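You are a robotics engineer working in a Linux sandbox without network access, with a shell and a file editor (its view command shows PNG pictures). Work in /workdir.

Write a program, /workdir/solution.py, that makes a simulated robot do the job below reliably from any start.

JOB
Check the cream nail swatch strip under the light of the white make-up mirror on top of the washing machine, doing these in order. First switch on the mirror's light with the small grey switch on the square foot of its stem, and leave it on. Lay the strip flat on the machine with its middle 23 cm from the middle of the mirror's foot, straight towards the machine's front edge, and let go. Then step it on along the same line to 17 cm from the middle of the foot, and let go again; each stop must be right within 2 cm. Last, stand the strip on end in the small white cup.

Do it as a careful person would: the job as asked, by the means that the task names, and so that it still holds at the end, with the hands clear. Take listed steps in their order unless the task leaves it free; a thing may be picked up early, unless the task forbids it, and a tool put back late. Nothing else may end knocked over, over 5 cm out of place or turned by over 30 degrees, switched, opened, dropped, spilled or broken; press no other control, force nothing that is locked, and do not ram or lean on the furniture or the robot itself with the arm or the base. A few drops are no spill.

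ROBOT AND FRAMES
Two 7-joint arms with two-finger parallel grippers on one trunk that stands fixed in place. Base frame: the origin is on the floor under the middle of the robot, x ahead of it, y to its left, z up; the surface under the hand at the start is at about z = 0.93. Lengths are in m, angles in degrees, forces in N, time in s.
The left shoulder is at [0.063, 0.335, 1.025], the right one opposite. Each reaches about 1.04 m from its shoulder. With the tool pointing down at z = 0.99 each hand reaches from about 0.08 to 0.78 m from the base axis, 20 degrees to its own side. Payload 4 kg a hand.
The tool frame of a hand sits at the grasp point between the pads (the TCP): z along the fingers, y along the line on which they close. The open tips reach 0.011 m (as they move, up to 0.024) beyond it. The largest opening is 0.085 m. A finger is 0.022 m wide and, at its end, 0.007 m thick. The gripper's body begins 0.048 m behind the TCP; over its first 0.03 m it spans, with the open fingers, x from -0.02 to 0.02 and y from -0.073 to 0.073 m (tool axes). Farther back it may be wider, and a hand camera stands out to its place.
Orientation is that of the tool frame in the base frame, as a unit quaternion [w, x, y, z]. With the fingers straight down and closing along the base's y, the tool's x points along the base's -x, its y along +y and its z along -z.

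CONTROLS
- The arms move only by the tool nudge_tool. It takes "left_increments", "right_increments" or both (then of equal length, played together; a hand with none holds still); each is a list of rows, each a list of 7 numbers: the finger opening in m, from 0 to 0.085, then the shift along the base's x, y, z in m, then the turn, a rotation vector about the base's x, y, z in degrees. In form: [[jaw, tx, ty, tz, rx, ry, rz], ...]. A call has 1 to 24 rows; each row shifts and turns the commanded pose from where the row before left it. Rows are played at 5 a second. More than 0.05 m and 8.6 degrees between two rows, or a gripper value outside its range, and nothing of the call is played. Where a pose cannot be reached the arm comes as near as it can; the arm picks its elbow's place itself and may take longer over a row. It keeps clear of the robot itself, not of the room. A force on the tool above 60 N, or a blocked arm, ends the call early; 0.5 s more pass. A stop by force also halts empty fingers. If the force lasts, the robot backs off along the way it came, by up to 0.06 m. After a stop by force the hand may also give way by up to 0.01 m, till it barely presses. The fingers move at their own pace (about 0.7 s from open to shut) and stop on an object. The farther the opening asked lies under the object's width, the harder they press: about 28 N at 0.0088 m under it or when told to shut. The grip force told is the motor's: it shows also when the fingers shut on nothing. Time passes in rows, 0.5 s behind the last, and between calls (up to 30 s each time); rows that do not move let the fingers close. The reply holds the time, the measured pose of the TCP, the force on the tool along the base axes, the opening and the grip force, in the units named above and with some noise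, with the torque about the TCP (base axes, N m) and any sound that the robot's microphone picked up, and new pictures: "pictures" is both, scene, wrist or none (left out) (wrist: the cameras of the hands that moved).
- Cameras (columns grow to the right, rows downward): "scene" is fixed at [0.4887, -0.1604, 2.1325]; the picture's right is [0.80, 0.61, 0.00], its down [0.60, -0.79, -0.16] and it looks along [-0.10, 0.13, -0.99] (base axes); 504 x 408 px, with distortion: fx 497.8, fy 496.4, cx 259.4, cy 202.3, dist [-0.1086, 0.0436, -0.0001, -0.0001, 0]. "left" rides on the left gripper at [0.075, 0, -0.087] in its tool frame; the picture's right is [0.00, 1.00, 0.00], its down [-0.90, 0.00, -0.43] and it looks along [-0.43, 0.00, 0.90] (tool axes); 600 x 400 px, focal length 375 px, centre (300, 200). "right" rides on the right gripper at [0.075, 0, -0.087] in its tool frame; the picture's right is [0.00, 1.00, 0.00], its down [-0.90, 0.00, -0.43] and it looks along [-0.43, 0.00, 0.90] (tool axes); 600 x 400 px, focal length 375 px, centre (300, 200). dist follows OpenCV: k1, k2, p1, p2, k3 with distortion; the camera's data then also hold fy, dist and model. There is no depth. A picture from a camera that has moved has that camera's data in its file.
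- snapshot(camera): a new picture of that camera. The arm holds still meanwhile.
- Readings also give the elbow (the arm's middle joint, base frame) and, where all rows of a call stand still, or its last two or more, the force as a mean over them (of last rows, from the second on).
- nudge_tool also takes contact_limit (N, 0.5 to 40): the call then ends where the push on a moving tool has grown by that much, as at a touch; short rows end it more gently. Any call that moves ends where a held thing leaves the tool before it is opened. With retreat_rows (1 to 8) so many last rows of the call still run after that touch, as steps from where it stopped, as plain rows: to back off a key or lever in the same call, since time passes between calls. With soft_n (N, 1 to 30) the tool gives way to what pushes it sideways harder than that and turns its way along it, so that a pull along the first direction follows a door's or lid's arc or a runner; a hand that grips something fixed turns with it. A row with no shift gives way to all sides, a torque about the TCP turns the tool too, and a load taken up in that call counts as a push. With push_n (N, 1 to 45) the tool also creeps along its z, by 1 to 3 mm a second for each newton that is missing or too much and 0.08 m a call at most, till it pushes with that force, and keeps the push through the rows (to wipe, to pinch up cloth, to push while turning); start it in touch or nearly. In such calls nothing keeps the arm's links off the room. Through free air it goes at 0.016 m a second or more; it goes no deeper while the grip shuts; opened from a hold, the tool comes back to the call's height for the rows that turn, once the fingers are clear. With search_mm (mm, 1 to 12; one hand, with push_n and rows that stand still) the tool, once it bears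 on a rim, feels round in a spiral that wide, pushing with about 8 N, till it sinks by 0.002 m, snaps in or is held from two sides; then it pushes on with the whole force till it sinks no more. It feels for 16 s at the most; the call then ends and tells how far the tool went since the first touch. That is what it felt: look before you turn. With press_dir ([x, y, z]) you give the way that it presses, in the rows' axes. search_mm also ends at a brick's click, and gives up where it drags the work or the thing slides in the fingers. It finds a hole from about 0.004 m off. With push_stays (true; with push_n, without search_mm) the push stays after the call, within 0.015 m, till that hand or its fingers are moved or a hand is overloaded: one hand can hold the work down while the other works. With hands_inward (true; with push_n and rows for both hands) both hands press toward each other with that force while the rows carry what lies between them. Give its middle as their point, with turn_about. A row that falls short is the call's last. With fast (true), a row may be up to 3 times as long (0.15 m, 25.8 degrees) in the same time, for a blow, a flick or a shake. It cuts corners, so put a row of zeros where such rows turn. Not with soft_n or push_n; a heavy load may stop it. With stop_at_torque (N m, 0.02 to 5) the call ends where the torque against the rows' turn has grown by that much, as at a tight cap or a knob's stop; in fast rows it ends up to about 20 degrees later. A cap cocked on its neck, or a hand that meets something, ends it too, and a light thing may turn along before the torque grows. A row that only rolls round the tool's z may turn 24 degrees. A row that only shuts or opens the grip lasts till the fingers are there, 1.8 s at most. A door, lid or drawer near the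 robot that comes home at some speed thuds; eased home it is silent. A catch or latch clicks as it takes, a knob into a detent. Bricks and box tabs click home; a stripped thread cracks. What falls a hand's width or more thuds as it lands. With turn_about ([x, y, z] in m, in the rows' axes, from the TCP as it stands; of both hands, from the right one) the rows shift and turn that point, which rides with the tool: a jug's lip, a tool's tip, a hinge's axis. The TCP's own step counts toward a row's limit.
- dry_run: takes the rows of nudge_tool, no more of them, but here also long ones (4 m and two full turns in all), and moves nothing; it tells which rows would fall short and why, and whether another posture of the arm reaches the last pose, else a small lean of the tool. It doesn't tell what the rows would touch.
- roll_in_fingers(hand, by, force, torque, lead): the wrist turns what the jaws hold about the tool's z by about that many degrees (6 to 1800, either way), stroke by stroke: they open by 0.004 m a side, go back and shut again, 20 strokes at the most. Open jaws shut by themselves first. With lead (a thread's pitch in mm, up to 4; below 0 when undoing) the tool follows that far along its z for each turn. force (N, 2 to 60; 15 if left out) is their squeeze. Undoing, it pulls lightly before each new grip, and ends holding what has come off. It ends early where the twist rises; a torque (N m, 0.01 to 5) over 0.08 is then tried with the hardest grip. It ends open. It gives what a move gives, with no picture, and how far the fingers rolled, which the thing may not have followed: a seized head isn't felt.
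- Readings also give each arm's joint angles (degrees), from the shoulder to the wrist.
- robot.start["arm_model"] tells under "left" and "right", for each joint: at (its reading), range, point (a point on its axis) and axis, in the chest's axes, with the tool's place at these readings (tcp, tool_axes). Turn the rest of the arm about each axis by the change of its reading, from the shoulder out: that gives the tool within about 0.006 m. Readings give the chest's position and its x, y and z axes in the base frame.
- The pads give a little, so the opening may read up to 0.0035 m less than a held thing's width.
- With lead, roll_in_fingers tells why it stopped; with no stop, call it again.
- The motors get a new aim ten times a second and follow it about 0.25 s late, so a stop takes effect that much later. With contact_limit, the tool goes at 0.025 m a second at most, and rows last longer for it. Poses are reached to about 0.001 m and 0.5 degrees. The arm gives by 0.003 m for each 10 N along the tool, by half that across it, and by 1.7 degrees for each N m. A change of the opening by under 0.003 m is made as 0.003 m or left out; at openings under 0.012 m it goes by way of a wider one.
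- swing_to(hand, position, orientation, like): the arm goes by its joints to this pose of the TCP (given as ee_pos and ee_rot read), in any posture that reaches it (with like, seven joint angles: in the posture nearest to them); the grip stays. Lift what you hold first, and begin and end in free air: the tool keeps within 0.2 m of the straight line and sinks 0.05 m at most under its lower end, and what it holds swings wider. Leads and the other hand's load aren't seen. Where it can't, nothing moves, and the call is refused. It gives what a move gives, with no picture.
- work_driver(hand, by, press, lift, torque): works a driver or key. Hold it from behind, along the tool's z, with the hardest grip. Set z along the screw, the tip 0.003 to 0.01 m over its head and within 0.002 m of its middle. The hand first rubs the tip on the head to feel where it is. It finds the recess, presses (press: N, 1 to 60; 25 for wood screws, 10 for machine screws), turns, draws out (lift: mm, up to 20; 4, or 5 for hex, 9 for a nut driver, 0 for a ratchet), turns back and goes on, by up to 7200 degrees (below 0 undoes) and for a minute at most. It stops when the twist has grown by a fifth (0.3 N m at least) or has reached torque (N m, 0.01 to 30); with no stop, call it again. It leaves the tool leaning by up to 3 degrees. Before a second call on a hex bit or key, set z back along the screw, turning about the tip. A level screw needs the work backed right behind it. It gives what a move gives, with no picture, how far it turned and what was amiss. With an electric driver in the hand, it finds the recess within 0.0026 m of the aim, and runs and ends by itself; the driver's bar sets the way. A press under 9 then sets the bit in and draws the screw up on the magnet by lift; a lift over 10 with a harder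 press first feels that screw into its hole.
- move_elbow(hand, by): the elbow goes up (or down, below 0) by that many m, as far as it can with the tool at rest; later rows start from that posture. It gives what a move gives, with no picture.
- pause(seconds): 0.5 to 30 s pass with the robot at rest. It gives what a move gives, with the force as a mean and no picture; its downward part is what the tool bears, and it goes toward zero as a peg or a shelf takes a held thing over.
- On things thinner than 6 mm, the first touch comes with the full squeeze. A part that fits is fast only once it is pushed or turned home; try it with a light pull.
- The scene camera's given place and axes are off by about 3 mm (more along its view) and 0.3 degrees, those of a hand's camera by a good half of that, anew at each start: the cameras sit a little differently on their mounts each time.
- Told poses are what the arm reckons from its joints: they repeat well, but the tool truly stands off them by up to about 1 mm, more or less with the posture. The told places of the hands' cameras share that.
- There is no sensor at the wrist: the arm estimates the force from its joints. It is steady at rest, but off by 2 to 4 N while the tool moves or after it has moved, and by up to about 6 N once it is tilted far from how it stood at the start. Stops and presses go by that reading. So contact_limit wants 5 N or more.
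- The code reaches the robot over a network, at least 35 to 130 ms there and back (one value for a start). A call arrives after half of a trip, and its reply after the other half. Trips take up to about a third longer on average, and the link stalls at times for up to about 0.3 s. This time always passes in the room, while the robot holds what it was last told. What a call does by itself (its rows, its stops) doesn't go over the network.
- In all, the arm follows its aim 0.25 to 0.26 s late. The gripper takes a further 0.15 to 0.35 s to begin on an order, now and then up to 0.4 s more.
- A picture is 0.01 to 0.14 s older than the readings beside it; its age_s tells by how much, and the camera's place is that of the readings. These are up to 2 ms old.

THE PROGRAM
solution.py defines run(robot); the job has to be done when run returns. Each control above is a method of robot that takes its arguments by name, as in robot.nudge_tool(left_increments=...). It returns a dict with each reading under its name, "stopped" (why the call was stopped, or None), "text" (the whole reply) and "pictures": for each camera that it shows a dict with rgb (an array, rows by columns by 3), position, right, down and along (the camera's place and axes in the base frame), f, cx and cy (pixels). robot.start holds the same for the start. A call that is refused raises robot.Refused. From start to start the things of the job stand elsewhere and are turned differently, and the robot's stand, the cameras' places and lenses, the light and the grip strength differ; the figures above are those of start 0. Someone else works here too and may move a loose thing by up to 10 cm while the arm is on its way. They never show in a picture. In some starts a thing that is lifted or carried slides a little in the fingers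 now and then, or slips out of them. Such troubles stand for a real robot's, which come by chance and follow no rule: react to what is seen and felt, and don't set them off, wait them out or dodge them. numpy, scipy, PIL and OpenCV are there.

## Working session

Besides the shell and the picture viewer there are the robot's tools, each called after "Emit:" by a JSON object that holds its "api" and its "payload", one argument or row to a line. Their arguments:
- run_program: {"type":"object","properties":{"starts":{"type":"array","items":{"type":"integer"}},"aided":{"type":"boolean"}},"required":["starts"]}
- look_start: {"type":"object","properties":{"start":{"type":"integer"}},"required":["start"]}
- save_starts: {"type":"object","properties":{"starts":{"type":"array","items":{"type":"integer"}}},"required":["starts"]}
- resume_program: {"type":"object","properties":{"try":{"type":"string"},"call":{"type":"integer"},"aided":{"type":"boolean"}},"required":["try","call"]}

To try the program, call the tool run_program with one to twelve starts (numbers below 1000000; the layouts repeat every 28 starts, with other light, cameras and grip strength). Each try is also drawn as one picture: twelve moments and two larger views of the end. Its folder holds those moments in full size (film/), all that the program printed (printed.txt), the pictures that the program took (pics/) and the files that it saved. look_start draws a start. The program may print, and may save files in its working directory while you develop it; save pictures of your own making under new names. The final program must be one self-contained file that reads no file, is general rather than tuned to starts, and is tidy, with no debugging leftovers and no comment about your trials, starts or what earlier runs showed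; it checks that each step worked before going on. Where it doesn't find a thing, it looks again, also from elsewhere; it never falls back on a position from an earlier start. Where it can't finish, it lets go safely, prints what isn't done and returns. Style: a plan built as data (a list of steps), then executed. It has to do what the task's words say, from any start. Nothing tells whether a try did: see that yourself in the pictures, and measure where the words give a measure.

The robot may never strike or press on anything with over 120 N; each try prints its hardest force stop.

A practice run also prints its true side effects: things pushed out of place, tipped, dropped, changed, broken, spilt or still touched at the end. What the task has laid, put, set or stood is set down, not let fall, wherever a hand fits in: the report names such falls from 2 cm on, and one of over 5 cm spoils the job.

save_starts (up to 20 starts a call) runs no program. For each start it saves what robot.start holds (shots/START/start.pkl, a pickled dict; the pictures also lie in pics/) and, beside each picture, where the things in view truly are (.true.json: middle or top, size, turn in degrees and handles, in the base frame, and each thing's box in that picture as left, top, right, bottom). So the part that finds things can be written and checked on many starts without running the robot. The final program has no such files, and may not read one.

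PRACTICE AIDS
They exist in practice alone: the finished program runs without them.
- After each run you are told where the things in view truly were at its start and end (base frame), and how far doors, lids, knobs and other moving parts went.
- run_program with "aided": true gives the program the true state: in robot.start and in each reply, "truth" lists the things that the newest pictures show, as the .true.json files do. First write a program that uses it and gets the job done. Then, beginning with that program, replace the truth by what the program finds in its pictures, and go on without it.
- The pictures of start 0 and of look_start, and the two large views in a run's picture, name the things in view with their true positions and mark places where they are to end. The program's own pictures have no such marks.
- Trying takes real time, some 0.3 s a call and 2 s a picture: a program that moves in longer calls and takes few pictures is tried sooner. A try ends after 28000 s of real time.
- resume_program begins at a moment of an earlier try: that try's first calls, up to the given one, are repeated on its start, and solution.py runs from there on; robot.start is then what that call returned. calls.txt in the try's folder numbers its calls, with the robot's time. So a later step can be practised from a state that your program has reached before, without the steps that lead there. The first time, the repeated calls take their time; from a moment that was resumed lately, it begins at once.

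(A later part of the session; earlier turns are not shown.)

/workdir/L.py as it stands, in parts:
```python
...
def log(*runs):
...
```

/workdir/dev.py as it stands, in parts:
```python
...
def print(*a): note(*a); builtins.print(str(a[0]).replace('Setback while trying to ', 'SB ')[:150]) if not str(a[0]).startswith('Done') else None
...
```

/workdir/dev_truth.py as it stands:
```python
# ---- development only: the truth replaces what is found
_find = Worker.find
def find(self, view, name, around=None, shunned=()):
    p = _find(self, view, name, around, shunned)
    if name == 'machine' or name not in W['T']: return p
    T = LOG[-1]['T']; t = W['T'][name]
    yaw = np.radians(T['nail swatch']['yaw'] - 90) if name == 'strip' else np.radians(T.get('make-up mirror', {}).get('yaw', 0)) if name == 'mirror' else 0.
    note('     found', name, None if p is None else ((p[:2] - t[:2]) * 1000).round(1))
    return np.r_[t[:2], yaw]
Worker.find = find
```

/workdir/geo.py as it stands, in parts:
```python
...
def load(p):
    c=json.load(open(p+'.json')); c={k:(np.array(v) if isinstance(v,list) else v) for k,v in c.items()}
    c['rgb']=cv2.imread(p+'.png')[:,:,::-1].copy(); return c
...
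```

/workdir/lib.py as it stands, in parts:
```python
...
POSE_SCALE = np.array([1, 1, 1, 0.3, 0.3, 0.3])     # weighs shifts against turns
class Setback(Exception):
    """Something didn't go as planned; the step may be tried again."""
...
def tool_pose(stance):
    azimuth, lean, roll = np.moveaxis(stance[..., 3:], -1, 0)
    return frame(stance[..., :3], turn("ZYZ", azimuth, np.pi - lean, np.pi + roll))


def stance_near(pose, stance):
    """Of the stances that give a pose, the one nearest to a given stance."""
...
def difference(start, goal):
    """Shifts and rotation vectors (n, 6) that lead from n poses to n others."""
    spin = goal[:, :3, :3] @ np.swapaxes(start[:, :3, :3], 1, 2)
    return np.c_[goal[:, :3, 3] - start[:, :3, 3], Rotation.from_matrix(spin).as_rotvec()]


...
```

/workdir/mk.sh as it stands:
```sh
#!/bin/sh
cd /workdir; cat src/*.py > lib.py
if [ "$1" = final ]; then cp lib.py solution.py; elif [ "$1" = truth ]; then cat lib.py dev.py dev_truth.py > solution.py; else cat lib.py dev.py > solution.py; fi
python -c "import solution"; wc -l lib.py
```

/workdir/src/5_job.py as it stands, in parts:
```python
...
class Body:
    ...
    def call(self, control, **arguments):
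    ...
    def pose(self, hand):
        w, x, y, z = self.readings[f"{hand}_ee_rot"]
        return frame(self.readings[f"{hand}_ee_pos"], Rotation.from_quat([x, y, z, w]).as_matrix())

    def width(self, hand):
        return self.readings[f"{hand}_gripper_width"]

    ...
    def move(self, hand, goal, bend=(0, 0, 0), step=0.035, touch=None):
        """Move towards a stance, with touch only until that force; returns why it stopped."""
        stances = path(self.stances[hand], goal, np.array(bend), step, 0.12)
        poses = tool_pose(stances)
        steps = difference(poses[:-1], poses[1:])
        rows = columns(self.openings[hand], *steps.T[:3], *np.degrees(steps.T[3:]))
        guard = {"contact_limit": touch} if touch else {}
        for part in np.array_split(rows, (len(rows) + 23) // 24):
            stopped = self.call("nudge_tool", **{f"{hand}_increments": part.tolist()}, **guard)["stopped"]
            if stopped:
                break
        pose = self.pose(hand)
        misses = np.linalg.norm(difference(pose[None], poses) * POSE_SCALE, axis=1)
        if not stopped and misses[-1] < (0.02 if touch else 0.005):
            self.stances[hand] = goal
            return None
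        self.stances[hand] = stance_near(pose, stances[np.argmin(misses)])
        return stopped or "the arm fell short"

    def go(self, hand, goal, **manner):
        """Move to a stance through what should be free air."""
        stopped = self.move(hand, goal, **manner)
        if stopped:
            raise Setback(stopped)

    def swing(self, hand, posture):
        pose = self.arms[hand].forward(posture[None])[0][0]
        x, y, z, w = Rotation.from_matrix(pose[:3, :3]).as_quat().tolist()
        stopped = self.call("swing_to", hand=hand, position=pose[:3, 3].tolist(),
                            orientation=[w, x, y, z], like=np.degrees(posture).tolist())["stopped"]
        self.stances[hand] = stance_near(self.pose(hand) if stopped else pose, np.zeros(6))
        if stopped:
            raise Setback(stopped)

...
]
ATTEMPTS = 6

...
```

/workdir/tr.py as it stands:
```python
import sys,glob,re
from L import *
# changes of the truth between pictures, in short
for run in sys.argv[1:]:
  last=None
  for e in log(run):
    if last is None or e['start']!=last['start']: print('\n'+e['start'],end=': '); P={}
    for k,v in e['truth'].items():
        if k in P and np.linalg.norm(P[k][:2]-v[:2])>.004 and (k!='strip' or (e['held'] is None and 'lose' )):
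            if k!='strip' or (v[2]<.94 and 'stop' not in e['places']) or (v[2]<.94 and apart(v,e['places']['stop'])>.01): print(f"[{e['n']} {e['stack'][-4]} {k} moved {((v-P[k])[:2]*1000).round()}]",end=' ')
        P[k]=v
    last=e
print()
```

Emit:
{"api": "run_program", "payload": {
  "starts": [57,60,68,70,71,72,73,74],
  "aided": true
}}

```text
start 57: the program ran to its end; ended at 186 s after 85 calls; force stops 0; side effects: none; picture: runs/011_start57/film.png
truly, at the start (base frame, m): mirror light switch middle [0.748, -0.02, 0.958], turned to -0.0 degrees (shut 0.0, open 24.0); nail swatch middle [0.428, -0.126, 0.937], turned 90.0 degrees; washer top top [0.625, 0.025, 0.93], turned -90.0 degrees; rinsing cup middle [0.457, 0.168, 0.968], turned 11.0 degrees; washer soap drawer middle [0.377, 0.241, 0.85], slid to 0.0 (shut 0.0, open 0.2); washer power button middle [0.294, -0.155, 0.84], slid to -0.0 (shut 0.0, open 0.002); washer program dial middle [0.286, 0.03, 0.856], turned to -0.0 degrees (shut 0.0, open 315.0); washer start button middle [0.294, -0.26, 0.84], slid to -0.0 (shut 0.0, open 0.002); make-up mirror head middle [0.711, 0.039, 1.13], turned to 0.0 degrees (shut 0.0, open 60.0); make-up mirror lid middle [0.681, -0.023, 0.956], turned to -0.0 degrees (shut 0.0, open 92.0)
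truly, at the end (base frame, m): mirror light switch middle [0.748, -0.018, 0.958], turned to 24.0 degrees (shut 0.0, open 24.0); nail swatch middle [0.457, 0.169, 0.989], turned -49.0 degrees; washer top top [0.625, 0.025, 0.93], turned -90.0 degrees; rinsing cup middle [0.457, 0.168, 0.968], turned 12.0 degrees; lint screen middle [0.45, -0.49, 0.954], turned 0.0 degrees; dryer water tank middle [0.368, -0.432, 0.848], slid to 0.0 (shut 0.0, open 0.2); lint ball middle [0.42, -0.65, 0.935], turned 150.0 degrees; lint ball middle [0.39, -0.69, 0.935], turned 0.0 degrees; washer soap drawer middle [0.377, 0.241, 0.85], slid to 0.0 (shut 0.0, open 0.2); dryer program dial middle [0.286, -0.645, 0.856], turned to -0.0 degrees (shut 0.0, open 315.0); lint ball middle [0.52, -0.68, 0.935], turned 100.0 degrees; lint ball middle [0.45, -0.73, 0.935], turned 50.0 degrees; water heater dial middle [0.435, 0.798, 0.96], turned to 90.0 degrees (shut 0.0, open 180.0)
truly, parts that move: mirror light switch turns from 0 (shut) to 24 (open) degrees: -0 at the start, -0 to 24 on the way, 24 at the end; washer soap drawer slides from 0 (shut) to 200 (open) mm: 0 at the start, 0 to 0 on the way, 0 at the end; washer power button slides from 0 (shut) to 2 (open) mm: -0 at the start, -0 to -0 on the way, -0 at the end; washer program dial turns from 0 (shut) to 315 (open) degrees: -0 at the start, -0 to -0 on the way, -0 at the end; washer start button slides from 0 (shut) to 2 (open) mm: -0 at the start, -0 to -0 on the way, -0 at the end; make-up mirror head turns from 0 (shut) to 60 (open) degrees: 0 at the start, 0 to 0 on the way, 0 at the end; make-up mirror lid turns from 0 (shut) to 92 (open) degrees: -0 at the start, -0 to -0 on the way, -0 at the end; water heater dial turns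 from 0 (shut) to 180 (open) degrees: 90 at the start, 90 to 90 on the way, 90 at the end
SB switch on the mirror's light: the arm fell short

start 60: the program ran to its end; ended at 185 s after 77 calls; force stops 0; side effects: none; picture: runs/011_start60/film.png
truly, at the start (base frame, m): mirror light switch middle [0.904, -0.075, 0.958], turned to -0.0 degrees (shut 0.0, open 24.0); nail swatch middle [0.779, -0.194, 0.937], turned 90.0 degrees; washer top top [0.675, -0.025, 0.93], turned -90.0 degrees; rinsing cup middle [0.834, 0.167, 0.968], turned -16.0 degrees; washer power button middle [0.344, -0.205, 0.84], slid to -0.0 (shut 0.0, open 0.002); washer program dial middle [0.336, -0.02, 0.856], turned to -0.0 degrees (shut 0.0, open 315.0); washer soap drawer middle [0.427, 0.191, 0.85], slid to 0.0 (shut 0.0, open 0.2); washer start button middle [0.344, -0.31, 0.84], slid to -0.0 (shut 0.0, open 0.002)
truly, at the end (base frame, m): mirror light switch middle [0.904, -0.074, 0.958], turned to 24.0 degrees (shut 0.0, open 24.0); nail swatch middle [0.779, -0.194, 0.937], turned 90.0 degrees; washer top top [0.675, -0.025, 0.93], turned -90.0 degrees; rinsing cup middle [0.834, 0.167, 0.968], turned -16.0 degrees; lint screen middle [0.5, -0.54, 0.954], turned 0.0 degrees; dryer water tank middle [0.418, -0.482, 0.848], slid to 0.0 (shut 0.0, open 0.2); washer power button middle [0.344, -0.205, 0.84], slid to -0.0 (shut 0.0, open 0.002); washer soap drawer middle [0.427, 0.191, 0.85], slid to 0.0 (shut 0.0, open 0.2); dryer program dial middle [0.336, -0.695, 0.856], turned to -0.0 degrees (shut 0.0, open 315.0)
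truly, parts that move: mirror light switch turns from 0 (shut) to 24 (open) degrees: -0 at the start, -0 to 24 on the way, 24 at the end; washer power button slides from 0 (shut) to 2 (open) mm: -0 at the start, -0 to -0 on the way, -0 at the end; washer program dial turns from 0 (shut) to 315 (open) degrees: -0 at the start, -0 to -0 on the way, -0 at the end; washer soap drawer slides from 0 (shut) to 200 (open) mm: 0 at the start, 0 to 0 on the way, 0 at the end; washer start button slides from 0 (shut) to 2 (open) mm: -0 at the start, -0 to -0 on the way, -0 at the end; dryer water tank slides from 0 (shut) to 200 (open) mm: 0 at the start, 0 to 0 on the way, 0 at the end; make-up mirror lid turns from 0 (shut) to 92 (open) degrees: -0 at the start, -0 to -0 on the way, -0 at the end; make-up mirror head turns from 0 (shut) to 60 (open) degrees: 0 at the start, 0 to 0 on the way, 0 at the end
SB switch on the mirror's light: the arm fell short
SB switch on the mirror's light: the arm fell short
SB switch on the mirror's light: the arm fell short
SB switch on the mirror's light: the arm fell short
SB switch on the mirror's light: the arm fell short
SB switch on the mirror's light: the arm fell short
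Not done: switch on the mirror's light; lay the strip 23 cm from the mirror's foot; step the strip on to 17 cm from the mirror's foot; stand the strip

start 68: the program ran to its end; ended at 184 s after 85 calls; force stops 0; side effects: none; picture: runs/011_start68/film.png
truly, at the start (base frame, m): mirror light switch middle [0.712, -0.001, 0.958], turned to -0.0 degrees (shut 0.0, open 24.0); nail swatch middle [0.52, -0.051, 0.937], turned 90.0 degrees; washer top top [0.625, -0.025, 0.93], turned -90.0 degrees; rinsing cup middle [0.461, 0.158, 0.968], turned 123.0 degrees; washer soap drawer middle [0.377, 0.191, 0.85], slid to 0.0 (shut 0.0, open 0.2); washer program dial middle [0.286, -0.02, 0.856], turned to -0.0 degrees (shut 0.0, open 315.0); washer power button middle [0.294, -0.205, 0.84], slid to -0.0 (shut 0.0, open 0.002); make-up mirror head middle [0.675, 0.058, 1.13], turned to 0.0 degrees (shut 0.0, open 60.0); washer start button middle [0.294, -0.31, 0.84], slid to -0.0 (shut 0.0, open 0.002); make-up mirror lid middle [0.645, -0.004, 0.956], turned to -0.0 degrees (shut 0.0, open 92.0); gel polish pot middle [0.611, -0.31, 0.939], turned 0.0 degrees; make-up mirror middle [0.675, 0.032, 1.03], turned 0.0 degrees
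truly, at the end (base frame, m): mirror light switch middle [0.712, 0.001, 0.958], turned to 24.0 degrees (shut 0.0, open 24.0); nail swatch middle [0.461, 0.157, 0.989], turned -50.0 degrees; washer top top [0.625, -0.025, 0.93], turned -90.0 degrees; rinsing cup middle [0.461, 0.158, 0.968], turned 123.0 degrees; lint screen middle [0.45, -0.54, 0.954], turned 0.0 degrees; dryer water tank middle [0.368, -0.482, 0.848], slid to 0.0 (shut 0.0, open 0.2); gel polish pot middle [0.611, -0.31, 0.939], turned 0.0 degrees; washer soap drawer middle [0.377, 0.191, 0.85], slid to 0.0 (shut 0.0, open 0.2); water heater dial middle [0.435, 0.748, 0.96], turned to 90.0 degrees (shut 0.0, open 180.0); dryer program dial middle [0.286, -0.695, 0.856], turned to -0.0 degrees (shut 0.0, open 315.0)
truly, parts that move: mirror light switch turns from 0 (shut) to 24 (open) degrees: -0 at the start, -0 to 24 on the way, 24 at the end; washer soap drawer slides from 0 (shut) to 200 (open) mm: 0 at the start, 0 to 0 on the way, 0 at the end; washer program dial turns from 0 (shut) to 315 (open) degrees: -0 at the start, -0 to -0 on the way, -0 at the end; washer power button slides from 0 (shut) to 2 (open) mm: -0 at the start, -0 to -0 on the way, -0 at the end; make-up mirror head turns from 0 (shut) to 60 (open) degrees: 0 at the start, 0 to 0 on the way, 0 at the end; washer start button slides from 0 (shut) to 2 (open) mm: -0 at the start, -0 to -0 on the way, -0 at the end; make-up mirror lid turns from 0 (shut) to 92 (open) degrees: -0 at the start, -0 to -0 on the way, -0 at the end; water heater dial turns from 0 (shut) to 180 (open) degrees: 90 at the start, 90 to 90 on the way, 90 at the end
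SB switch on the mirror's light: the arm fell short

start 70: the program ran to its end; ended at 155 s after 72 calls; force stops 0; side effects: none; picture: runs/011_start70/film.png
truly, at the start (base frame, m): mirror light switch middle [0.709, 0.011, 0.958], turned to -0.0 degrees (shut 0.0, open 24.0); nail swatch middle [0.544, -0.283, 0.937], turned 90.0 degrees; washer top top [0.675, -0.025, 0.93], turned -90.0 degrees; rinsing cup middle [0.564, 0.261, 0.968], turned 178.0 degrees; washer program dial middle [0.336, -0.02, 0.856], turned to -0.0 degrees (shut 0.0, open 315.0); washer soap drawer middle [0.427, 0.191, 0.85], slid to 0.0 (shut 0.0, open 0.2); washer power button middle [0.344, -0.205, 0.84], slid to -0.0 (shut 0.0, open 0.002); make-up mirror head middle [0.672, 0.07, 1.13], turned to 0.0 degrees (shut 0.0, open 60.0); gel polish pot middle [0.62, -0.215, 0.939], turned 0.0 degrees; make-up mirror lid middle [0.642, 0.008, 0.956], turned to -0.0 degrees (shut 0.0, open 92.0); washer start button middle [0.344, -0.31, 0.84], slid to -0.0 (shut 0.0, open 0.002); make-up mirror middle [0.672, 0.044, 1.03], turned 0.0 degrees
truly, at the end (base frame, m): mirror light switch middle [0.709, 0.013, 0.958], turned to 23.9 degrees (shut 0.0, open 24.0); nail swatch middle [0.566, 0.259, 0.989], turned -110.0 degrees; washer top top [0.675, -0.025, 0.93], turned -90.0 degrees; rinsing cup middle [0.564, 0.261, 0.968], turned 178.0 degrees; lint screen middle [0.5, -0.54, 0.954], turned 0.0 degrees; dryer water tank middle [0.418, -0.482, 0.848], slid to 0.0 (shut 0.0, open 0.2); lint ball middle [0.47, -0.7, 0.935], turned 150.0 degrees; washer soap drawer middle [0.427, 0.191, 0.85], slid to 0.0 (shut 0.0, open 0.2); lint ball middle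 [0.44, -0.74, 0.935], turned 0.0 degrees; dryer program dial middle [0.336, -0.695, 0.856], turned to -0.0 degrees (shut 0.0, open 315.0); water heater dial middle [0.485, 0.748, 0.96], turned to 90.0 degrees (shut 0.0, open 180.0); gel polish pot middle [0.62, -0.215, 0.939], turned 0.0 degrees; lint ball middle [0.57, -0.73, 0.935], turned 100.0 degrees
truly, parts that move: mirror light switch turns from 0 (shut) to 24 (open) degrees: -0 at the start, -0 to 24 on the way, 23.9 at the end; washer program dial turns from 0 (shut) to 315 (open) degrees: -0 at the start, -0 to -0 on the way, -0 at the end; washer soap drawer slides from 0 (shut) to 200 (open) mm: 0 at the start, 0 to 0 on the way, 0 at the end; washer power button slides from 0 (shut) to 2 (open) mm: -0 at the start, -0 to -0 on the way, -0 at the end; make-up mirror head turns from 0 (shut) to 60 (open) degrees: 0 at the start, 0 to 0 on the way, 0 at the end; make-up mirror lid turns from 0 (shut) to 92 (open) degrees: -0 at the start, -0 to -0 on the way, -0 at the end; washer start button slides from 0 (shut) to 2 (open) mm: -0 at the start, -0 to -0 on the way, -0 at the end; water heater dial turns from 0 (shut) to 180 (open) degrees: 90 at the start, 90 to 90 on the way, 90 at the end

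start 71: the program ran to its end; ended at 284 s after 136 calls; force stops 0; side effects: none; picture: runs/011_start71/film.png
truly, at the start (base frame, m): mirror light switch middle [0.78, -0.113, 0.958], turned to -0.0 degrees (shut 0.0, open 24.0); nail swatch middle [0.526, -0.113, 0.937], turned 90.0 degrees; washer top top [0.675, 0.025, 0.93], turned -90.0 degrees; rinsing cup middle [0.652, 0.18, 0.968], turned 108.0 degrees; washer program dial middle [0.336, 0.03, 0.856], turned to -0.0 degrees (shut 0.0, open 315.0); washer power button middle [0.344, -0.155, 0.84], slid to -0.0 (shut 0.0, open 0.002); washer start button middle [0.344, -0.26, 0.84], slid to -0.0 (shut 0.0, open 0.002); washer soap drawer middle [0.427, 0.241, 0.85], slid to 0.0 (shut 0.0, open 0.2); gel polish pot middle [0.62, -0.223, 0.939], turned 0.0 degrees; dryer water tank middle [0.418, -0.432, 0.848], slid to 0.0 (shut 0.0, open 0.2); lint screen middle [0.5, -0.49, 0.954], turned 0.0 degrees; make-up mirror head middle [0.743, -0.054, 1.13], turned to 0.0 degrees (shut 0.0, open 60.0)
truly, at the end (base frame, m): mirror light switch middle [0.78, -0.111, 0.958], turned to 24.0 degrees (shut 0.0, open 24.0); nail swatch middle [0.652, 0.177, 0.989], turned -131.0 degrees; washer top top [0.675, 0.025, 0.93], turned -90.0 degrees; rinsing cup middle [0.652, 0.18, 0.968], turned 108.0 degrees; lint screen middle [0.5, -0.49, 0.954], turned 0.0 degrees; dryer water tank middle [0.418, -0.432, 0.848], slid to 0.0 (shut 0.0, open 0.2); lint ball middle [0.47, -0.65, 0.935], turned 150.0 degrees; washer soap drawer middle [0.427, 0.241, 0.85], slid to 0.0 (shut 0.0, open 0.2); dryer program dial middle [0.336, -0.645, 0.856], turned to -0.0 degrees (shut 0.0, open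 315.0); gel polish pot middle [0.62, -0.223, 0.939], turned 0.0 degrees
truly, parts that move: mirror light switch turns from 0 (shut) to 24 (open) degrees: -0 at the start, -0 to 24 on the way, 24 at the end; washer program dial turns from 0 (shut) to 315 (open) degrees: -0 at the start, -0 to -0 on the way, -0 at the end; washer power button slides from 0 (shut) to 2 (open) mm: -0 at the start, -0 to -0 on the way, -0 at the end; washer start button slides from 0 (shut) to 2 (open) mm: -0 at the start, -0 to -0 on the way, -0 at the end; washer soap drawer slides from 0 (shut) to 200 (open) mm: 0 at the start, 0 to 0 on the way, 0 at the end; dryer water tank slides from 0 (shut) to 200 (open) mm: 0 at the start, 0 to 0 on the way, 0 at the end; make-up mirror head turns from 0 (shut) to 60 (open) degrees: 0 at the start, 0 to 0 on the way, 0 at the end; make-up mirror lid turns from 0 (shut) to 92 (open) degrees: -0 at the start, -0 to -0 on the way, -0 at the end
SB switch on the mirror's light: the arm fell short
SB switch on the mirror's light: the arm fell short
SB switch on the mirror's light: the arm fell short
SB switch on the mirror's light: the arm fell short
SB switch on the mirror's light: the arm fell short

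start 72: the program ran to its end; ended at 195 s after 85 calls; force stops 0; side effects: none; picture: runs/011_start72/film.png
truly, at the start (base frame, m): mirror light switch middle [0.766, 0.051, 0.958], turned to -0.0 degrees (shut 0.0, open 24.0); nail swatch middle [0.502, -0.14, 0.937], turned 90.0 degrees; washer top top [0.675, -0.025, 0.93], turned -90.0 degrees; rinsing cup middle [0.786, 0.27, 0.968], turned 167.0 degrees; washer program dial middle [0.336, -0.02, 0.856], turned to -0.0 degrees (shut 0.0, open 315.0); washer soap drawer middle [0.427, 0.191, 0.85], slid to 0.0 (shut 0.0, open 0.2); washer power button middle [0.344, -0.205, 0.84], slid to -0.0 (shut 0.0, open 0.002); make-up mirror head middle [0.729, 0.11, 1.13], turned to 0.0 degrees (shut 0.0, open 60.0); washer start button middle [0.344, -0.31, 0.84], slid to -0.0 (shut 0.0, open 0.002); make-up mirror lid middle [0.699, 0.048, 0.956], turned to -0.0 degrees (shut 0.0, open 92.0)
truly, at the end (base frame, m): mirror light switch middle [0.766, 0.053, 0.958], turned to 24.0 degrees (shut 0.0, open 24.0); nail swatch middle [0.792, 0.27, 0.989], turned -130.0 degrees; washer top top [0.675, -0.025, 0.93], turned -90.0 degrees; rinsing cup middle [0.786, 0.27, 0.968], turned 167.0 degrees; lint screen middle [0.5, -0.54, 0.954], turned 0.0 degrees; dryer water tank middle [0.418, -0.482, 0.848], slid to 0.0 (shut 0.0, open 0.2); washer soap drawer middle [0.427, 0.191, 0.85], slid to 0.0 (shut 0.0, open 0.2); dryer program dial middle [0.336, -0.695, 0.856], turned to -0.0 degrees (shut 0.0, open 315.0)
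truly, parts that move: mirror light switch turns from 0 (shut) to 24 (open) degrees: -0 at the start, -0 to 24 on the way, 24 at the end; washer program dial turns from 0 (shut) to 315 (open) degrees: -0 at the start, -0 to -0 on the way, -0 at the end; washer soap drawer slides from 0 (shut) to 200 (open) mm: 0 at the start, 0 to 0 on the way, 0 at the end; washer power button slides from 0 (shut) to 2 (open) mm: -0 at the start, -0 to -0 on the way, -0 at the end; make-up mirror head turns from 0 (shut) to 60 (open) degrees: 0 at the start, 0 to 0 on the way, 0 at the end; washer start button slides from 0 (shut) to 2 (open) mm: -0 at the start, -0 to -0 on the way, -0 at the end; make-up mirror lid turns from 0 (shut) to 92 (open) degrees: -0 at the start, -0 to -0 on the way, -0 at the end; dryer water tank slides from 0 (shut) to 200 (open) mm: 0 at the start, 0 to 0 on the way, 0 at the end
SB switch on the mirror's light: the arm fell short

start 73: the program ran to its end; ended at 260 s after 121 calls; force stops 0; side effects: none; picture: runs/011_start73/film.png
truly, at the start (base frame, m): mirror light switch middle [0.739, -0.021, 0.958], turned to -0.0 degrees (shut 0.0, open 24.0); nail swatch middle [0.348, -0.25, 0.937], turned 90.0 degrees; washer top top [0.625, -0.025, 0.93], turned -90.0 degrees; rinsing cup middle [0.359, 0.081, 0.968], turned 112.0 degrees; gel polish pot middle [0.521, -0.31, 0.939], turned 0.0 degrees; washer soap drawer middle [0.377, 0.191, 0.85], slid to 0.0 (shut 0.0, open 0.2); washer power button middle [0.294, -0.205, 0.84], slid to -0.0 (shut 0.0, open 0.002); washer program dial middle [0.286, -0.02, 0.856], turned to -0.0 degrees (shut 0.0, open 315.0); make-up mirror head middle [0.702, 0.038, 1.13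], turned to 0.0 degrees (shut 0.0, open 60.0); washer start button middle [0.294, -0.31, 0.84], slid to -0.0 (shut 0.0, open 0.002); make-up mirror lid middle [0.672, -0.024, 0.956], turned to -0.0 degrees (shut 0.0, open 92.0)
truly, at the end (base frame, m): mirror light switch middle [0.739, -0.019, 0.958], turned to 24.0 degrees (shut 0.0, open 24.0); nail swatch middle [0.357, 0.093, 0.989], turned 10.0 degrees; washer top top [0.625, -0.025, 0.93], turned -90.0 degrees; rinsing cup middle [0.359, 0.081, 0.968], turned 112.0 degrees; lint screen middle [0.45, -0.54, 0.954], turned 0.0 degrees; gel polish pot middle [0.521, -0.31, 0.939], turned 0.0 degrees; dryer water tank middle [0.368, -0.482, 0.848], slid to 0.0 (shut 0.0, open 0.2); lint ball middle [0.42, -0.7, 0.935], turned 150.0 degrees; washer soap drawer middle [0.377, 0.191, 0.85], slid to 0.0 (shut 0.0, open 0.2); lint ball middle [0.39, -0.74, 0.935], turned 0.0 degrees; dryer program dial middle [0.286, -0.695, 0.856], turned to -0.0 degrees (shut 0.0, open 315.0); lint ball middle [0.52, -0.73, 0.935], turned 100.0 degrees; lint ball middle [0.45, -0.78, 0.935], turned 50.0 degrees
truly, parts that move: mirror light switch turns from 0 (shut) to 24 (open) degrees: -0 at the start, -0 to 24 on the way, 24 at the end; washer soap drawer slides from 0 (shut) to 200 (open) mm: 0 at the start, 0 to 0 on the way, 0 at the end; washer power button slides from 0 (shut) to 2 (open) mm: -0 at the start, -0 to -0 on the way, -0 at the end; washer program dial turns from 0 (shut) to 315 (open) degrees: -0 at the start, -0 to -0 on the way, -0 at the end; make-up mirror head turns from 0 (shut) to 60 (open) degrees: 0 at the start, 0 to 0 on the way, 0 at the end; washer start button slides from 0 (shut) to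 2 (open) mm: -0 at the start, -0 to -0 on the way, -0 at the end; make-up mirror lid turns from 0 (shut) to 92 (open) degrees: -0 at the start, -0 to -0 on the way, -0 at the end; dryer water tank slides from 0 (shut) to 200 (open) mm: 0 at the start, 0 to 0 on the way, 0 at the end
SB switch on the mirror's light: the arm fell short
SB lay the strip 23 cm from the mirror's foot: stopped in row 4 (right hand): the held thing left the tool; the commanded pose is now the measured one
SB lay the strip 23 cm from the mirror's foot: stopped in row 6 (right hand): the held thing left the tool; the commanded pose is now the measured one

start 74: the program ran to its end; ended at 189 s after 84 calls; force stops 0; side effects: none; picture: runs/011_start74/film.png
truly, at the start (base frame, m): mirror light switch middle [0.793, -0.038, 0.958], turned to -0.0 degrees (shut 0.0, open 24.0); nail swatch middle [0.578, -0.234, 0.937], turned 90.0 degrees; washer top top [0.675, -0.025, 0.93], turned -90.0 degrees; rinsing cup middle [0.378, -0.024, 0.968], turned 135.0 degrees; washer program dial middle [0.336, -0.02, 0.856], turned to -0.0 degrees (shut 0.0, open 315.0); washer power button middle [0.344, -0.205, 0.84], slid to -0.0 (shut 0.0, open 0.002); washer start button middle [0.344, -0.31, 0.84], slid to -0.0 (shut 0.0, open 0.002); washer soap drawer middle [0.427, 0.191, 0.85], slid to 0.0 (shut 0.0, open 0.2); gel polish pot middle [0.667, -0.31, 0.939], turned 0.0 degrees; make-up mirror head middle [0.756, 0.021, 1.13], turned to 0.0 degrees (shut 0.0, open 60.0); lint screen middle [0.5, -0.54, 0.954], turned 0.0 degrees; dryer water tank middle [0.418, -0.482, 0.848], slid to 0.0 (shut 0.0, open 0.2)
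truly, at the end (base frame, m): mirror light switch middle [0.793, -0.036, 0.958], turned to 24.0 degrees (shut 0.0, open 24.0); nail swatch middle [0.382, -0.025, 0.989], turned 150.0 degrees; washer top top [0.675, -0.025, 0.93], turned -90.0 degrees; rinsing cup middle [0.378, -0.024, 0.968], turned 135.0 degrees; lint screen middle [0.5, -0.54, 0.954], turned 0.0 degrees; dryer water tank middle [0.418, -0.482, 0.848], slid to 0.0 (shut 0.0, open 0.2); lint ball middle [0.47, -0.7, 0.935], turned 150.0 degrees; washer soap drawer middle [0.427, 0.191, 0.85], slid to 0.0 (shut 0.0, open 0.2); lint ball middle [0.44, -0.74, 0.935], turned 0.0 degrees; dryer program dial middle [0.336, -0.695, 0.856], turned to -0.0 degrees (shut 0.0, open 315.0); gel polish pot middle [0.667, -0.31, 0.939], turned 0.0 degrees; lint ball middle [0.57, -0.73, 0.935], turned 100.0 degrees
truly, parts that move: mirror light switch turns from 0 (shut) to 24 (open) degrees: -0 at the start, -0 to 24 on the way, 24 at the end; washer program dial turns from 0 (shut) to 315 (open) degrees: -0 at the start, -0 to -0 on the way, -0 at the end; washer power button slides from 0 (shut) to 2 (open) mm: -0 at the start, -0 to -0 on the way, -0 at the end; washer start button slides from 0 (shut) to 2 (open) mm: -0 at the start, -0 to -0 on the way, -0 at the end; washer soap drawer slides from 0 (shut) to 200 (open) mm: 0 at the start, 0 to 0 on the way, 0 at the end; make-up mirror head turns from 0 (shut) to 60 (open) degrees: 0 at the start, 0 to 0 on the way, 0 at the end; dryer water tank slides from 0 (shut) to 200 (open) mm: 0 at the start, 0 to 0 on the way, 0 at the end; dryer program dial turns from 0 (shut) to 315 (open) degrees: -0 at the start, -0 to -0 on the way, -0 at the end
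SB switch on the mirror's light: the arm fell short
```

```bash
cd /workdir && for s in 57 60 71; do sed -n '/^  7 t/,/^  12 /p' runs/011_start$s/dev.txt | grep -v -E "snap|has_left" | cut -c1-250; echo; done; python - <<'E'
import pickle
L=pickle.load(open('/workdir/runs/011_start60/log.pkl','rb'))
for e in L[3:5]: print(e['n'],e['readings'].get('text','')[:600])
print(L[3]['readings'].keys())
E
```

```text
  7 t28.8 nudge r [0.7401, -0.0187, 0.9944] q[16, 43, 10, 73, -66, 48, 89] w0.0 F[-0.7, 0.6, -0.1]  
  9 t31.8 nudge r [0.7405, -0.0176, 0.9832] q[15, 44, 8, 74, -68, 46, 93] w0.0 F[-1.9, 1.6, 1.7] click stopped in row 12 (right hand): the force on the tool changed by as much as was asked; the commanded pose now 
  -> lower 0.0s 0.0262
  10 t32.8 nudge r [0.7396, -0.0223, 0.9926] q[16, 43, 10, 73, -64, 47, 88] w0.0 F[-1.1, 0.9, 0.6]  
Setback while trying to switch on the mirror's light: the arm fell short
  11 t34.0 nudge r [0.7393, -0.0218, 1.0237] q[16, 41, 11, 70, -62, 50, 84] w0.0 F[-0.1, 1.6, 0.3]  
  12 t35.3 nudge r [0.7112, -0.0707, 1.1119] q[14, 33, 15, 69, -57, 60, 78] w0.0 F[-0.2, 0.8, -0.7]  

  7 t29.4 nudge r [0.8971, -0.0784, 0.9925] q[4, 68, 12, 28, -70, 63, 80] w0.0 F[4.5, -1.7, 0.3]  
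  9 t32.7 nudge r [0.8969, -0.0766, 0.9809] q[4, 69, 13, 30, -73, 62, 83] w0.0 F[3.1, 0.4, 3.3] click stopped in row 13 (right hand): the force on the tool changed by as much as was asked; the commanded pose now 
  -> lower 0.0s 0.0263
  10 t33.6 nudge r [0.8972, -0.0822, 0.9907] q[4, 68, 14, 29, -71, 63, 80] w0.0 F[3.0, -1.1, -0.3]  
Setback while trying to switch on the mirror's light: the arm fell short
  11 t34.8 nudge r [0.8969, -0.082, 1.0205] q[4, 67, 14, 25, -70, 65, 76] w0.0 F[3.0, -1.3, -0.1]  
  12 t36.1 nudge r [0.8645, -0.1374, 1.099] q[0, 58, 14, 31, -68, 71, 76] w0.0 F[3.8, -1.3, 0.7]  

  7 t28.9 nudge r [0.7736, -0.1108, 0.9943] q[10, 47, 18, 67, -69, 59, 94] w0.0 F[-1.4, -0.3, 1.2]  
  9 t31.9 nudge r [0.7736, -0.1095, 0.9837] q[9, 47, 16, 68, -70, 58, 96] w0.0 F[1.0, 0.9, 4.0] click stopped in row 12 (right hand): the force on the tool changed by as much as was asked; the commanded pose now 
  -> lower 0.0s 0.0267
  10 t32.9 nudge r [0.7734, -0.1124, 0.9931] q[9, 47, 17, 66, -68, 60, 92] w0.0 F[-0.7, -0.7, -0.2]  
Setback while trying to switch on the mirror's light: the arm fell short
  11 t34.0 nudge r [0.7732, -0.1121, 1.0243] q[10, 45, 18, 63, -66, 62, 88] w0.0 F[-0.1, 1.0, -0.9]  
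  12 t35.4 nudge r [0.7449, -0.1626, 1.1117] q[6, 38, 21, 61, -62, 72, 83] w0.0 F[0.0, 0.6, -0.7]  

15 taken
18 taken
dict_keys(['stopped', 'text', 't', 'left_ee_pos', 'left_ee_rot', 'left_wrist_force', 'left_torque', 'left_gripper_width', 'left_gripper_force', 'left_joint angles', 'left_elbow', 'right_ee_pos', 'right_ee_rot', 'right_wrist_force', 'right_torque', 'right_gripper_width', 'right_gripper_force', 'right_joint angles', 'right_elbow', 'chest position', 'chest axes', 'taken', "right joints allow a turn about the tool's z of", 'left_mean force', 'right_mean force', 'heard', 'stopped in row 13 (right hand)'])
```

```bash
cd /workdir && python - <<'E'
import pickle
L=pickle.load(open('/workdir/runs/011_start60/log.pkl','rb'))
r=L[-1]['readings']
for k,v in r.items():
    if k.startswith(('stopped in','right joints','left joints')): print(k,':',v)
E
sed -n '/^  2[0-9] /p;/^Setback/p' runs/011_start73/dev.txt | head -3 >/dev/null; python brief.py 11 73; python tr.py 11; grep -B3 -A4 "left the tool" runs/011_start73/dev.txt | cut -c1-210
```

```text
right joints allow a turn about the tool's z of : [260.0, -90.0]
stopped in row 13 (right hand) : the force on the tool changed by as much as was asked; the commanded pose now lies on the row's line, as far along as the tool got
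== runs/011_start73
3:Cright,1.0472,0.8727 5:mirror -0.2 e[ 2.9 -0.1] lit False 9:low 0.026 10:E TRYING TO SWITCH ON THE MIRROR'S LIGHT: THE ARM FELL SHORT 15:Cright,1.0472,0.8727 18:mirror 0.0 e[2.2 0.3] lit True 22:low 0.0264 26:mirror 0.2 e[2.2 0.5] lit True DONE
 33:Cright,0.,0.,-0.02,0.,0. 35:strip 0.0 e[-1.2 0.6] 41:STOP stopped in row 4 (right hand): the held thing left the tool; the commanded pose is now the 41:NG LEFT THE TOOL; THE COMMANDED POSE IS NOW THE MEASURED ONE 49:Cright,0.,0.,-0.02,0.,0. 52:strip 4.4 e[-1.8 0.1] 59:STOP stopped in row 6 (right hand): the held thing left the tool; the commanded pose is now the 59:NG LEFT THE TOOL; THE COMMANDED POSE IS NOW THE MEASURED ONE 64:Cleft,0.,0.5236,-0.02,0.,0. 66:strip -11.8 e[-0.2 -4.5] 79:strip 0.0 e[ 0.8 -4. ] DONE
 81:Cleft,0.,0.7854,0.,0.,0. 83:strip 0.4 e[ 0.1 -4.4] 96:strip -0.4 e[ 0.2 -3.9] DONE
 98:Cright,0.,0.8378,-0.039,0.,1.7453,3.1416,-0.06 98:Cright,0.,0.8378,-0.039,0.,1.7453,3.1416,-0.06 103:strip -0.6 e[-0. -0.1] 110:Cright,1.7453,3.1416,-0.06 113:cup 0.0 e[1.3 0.9] 121:incup True DONE

57: 
60: 
68: 
70: 
71: 
72: 
73: [64 g strip moved [ 53. 119.]] 
74: 
  39 t89.5 nudge r [0.3265, -0.2492, 0.9556] q[14, 3, -2, 122, 0, 55, -16] w0.0459 F[2.2, 2.0, 1.0]  
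  -> lower 0.0s 0.0
  40 t91.1 nudge r [0.3264, -0.2492, 0.9555] q[14, 3, -2, 122, 0, 55, -16] w0.03 F[2.2, 2.2, 1.0]  
  41 t92.5 nudge r [0.3263, -0.249, 0.9855] q[14, 0, -2, 118, 0, 62, -16] w0.0 F[1.5, 1.4, -0.3]  stopped in row 4 (right hand): the held thing left the tool; the commanded pose is now the measured one
Setback while trying to lay the strip 23 cm from the mirror's foot: stopped in row 4 (right hand): the held thing left the tool; the commanded pose is now the measured one
  42 t93.9 nudge r [0.3262, -0.2492, 1.0153] q[14, -2, -2, 114, 0, 68, -16] w0.0 F[0.2, 1.5, -1.0]  
  43 t95.3 nudge r [0.3259, -0.2494, 1.1304] q[14, -5, -2, 96, 0, 89, -16] w0.0 F[0.5, 1.1, -2.2]  
  44 t99.9 nudge r [0.3323, -0.4199, 1.1522] q[7, -16, 23, 101, 0, 80, 26] w0.0 F[-0.3, 2.9, -1.4]  
  45 t101.0 swing r [0.3322, -0.4197, 1.1523] q[14, -17, 27, 101, 3, 80, 23] w0.0 F[0.0, 2.4, -1.4]  
--
  -> lower 0.0s 0.0
  57 t122.7 nudge r [0.3259, -0.2511, 0.9554] q[12, 3, -4, 122, 0, 55, -12] w0.03 F[1.5, -0.4, 2.6]  
  58 t124.0 nudge r [0.3252, -0.2512, 0.9858] q[12, 0, -4, 118, 0, 62, -12] w0.03 F[2.3, 0.1, -1.7]  
  59 t125.7 nudge r [0.4047, -0.09, 0.9859] q[27, 19, -10, 95, 4, 66, -36] w0.0 F[0.6, -1.4, -0.5]  stopped in row 6 (right hand): the held thing left the tool; the commanded pose is now the measured one
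Setback while trying to lay the strip 23 cm from the mirror's foot: stopped in row 6 (right hand): the held thing left the tool; the commanded pose is now the measured one
  60 t127.1 nudge r [0.4045, -0.0898, 1.0157] q[27, 18, -10, 92, 3, 71, -36] w0.0 F[1.9, 0.8, -1.0]  
  61 t128.5 nudge r [0.4047, -0.0899, 1.131] q[27, 15, -10, 74, 3, 92, -35] w0.0 F[1.6, 1.5, 0.0]  
  62 t131.8 nudge r [0.3318, -0.42, 1.1513] q[2, -15, 20, 101, -1, 80, 29] w0.0 F[1.0, 0.7, 0.6]  
  63 t133.2 swing r [0.3322, -0.4196, 1.1526] q[14, -17, 28, 101, 3, 80, 24] w0.0 F[0.2, 0.0, -0.3]  
```

```bash
cd /workdir && export OMP_NUM_THREADS=1 && python - <<'E'
def sub(f,a,b):
    s=open(f).read(); assert s.count(a)==1,(f,a,s.count(a)); open(f,'w').write(s.replace(a,b))
s=open('src/5_job.py').read()
a=s.index('        for part in np.array_split(rows,'); b=s.index('    def swing(')
s=s[:a]+'''        for part in np.array_split(rows, (len(rows) + 23) // 24):
            stopped = self.call("nudge_tool", **{f"{hand}_increments": part.tolist()}, **guard)["stopped"]
            if stopped:
                nearest = stances[np.argmin(self.misses(hand, poses))]
                self.stances[hand] = stance_near(self.pose(hand), nearest)
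                return stopped
        self.stances[hand] = goal
        return None

    def go(self, hand, goal, **manner):
        """Move to a stance through what should be free air, and make up for a small miss."""
        for tolerance in (0.0035, 0.005, 0.007):
            stopped = self.move(hand, goal, **manner)
            if stopped:
                raise Setback(stopped)
            if self.misses(hand, tool_pose(goal[None]))[0] < tolerance:
                return
            self.stances[hand], manner = stance_near(self.pose(hand), goal), {"touch": 10}
        raise Setback("the arm fell short")

'''+s[b:]
open('src/5_job.py','w').write(s)
sub('src/5_job.py','''    def width(self, hand):''','''    def misses(self, hand, poses):
        """How far the tool is off each of these poses, turns included."""
        return np.linalg.norm(difference(self.pose(hand)[None], poses) * POSE_SCALE, axis=1)

    def width(self, hand):''')
sub('src/5_job.py','ATTEMPTS = 6','ATTEMPTS = 8')
E
./mk.sh; grep -h -B8 "left the tool" runs/007_*/printed.txt | cut -c1-150 | head -30
```

```text
1126 lib.py
```

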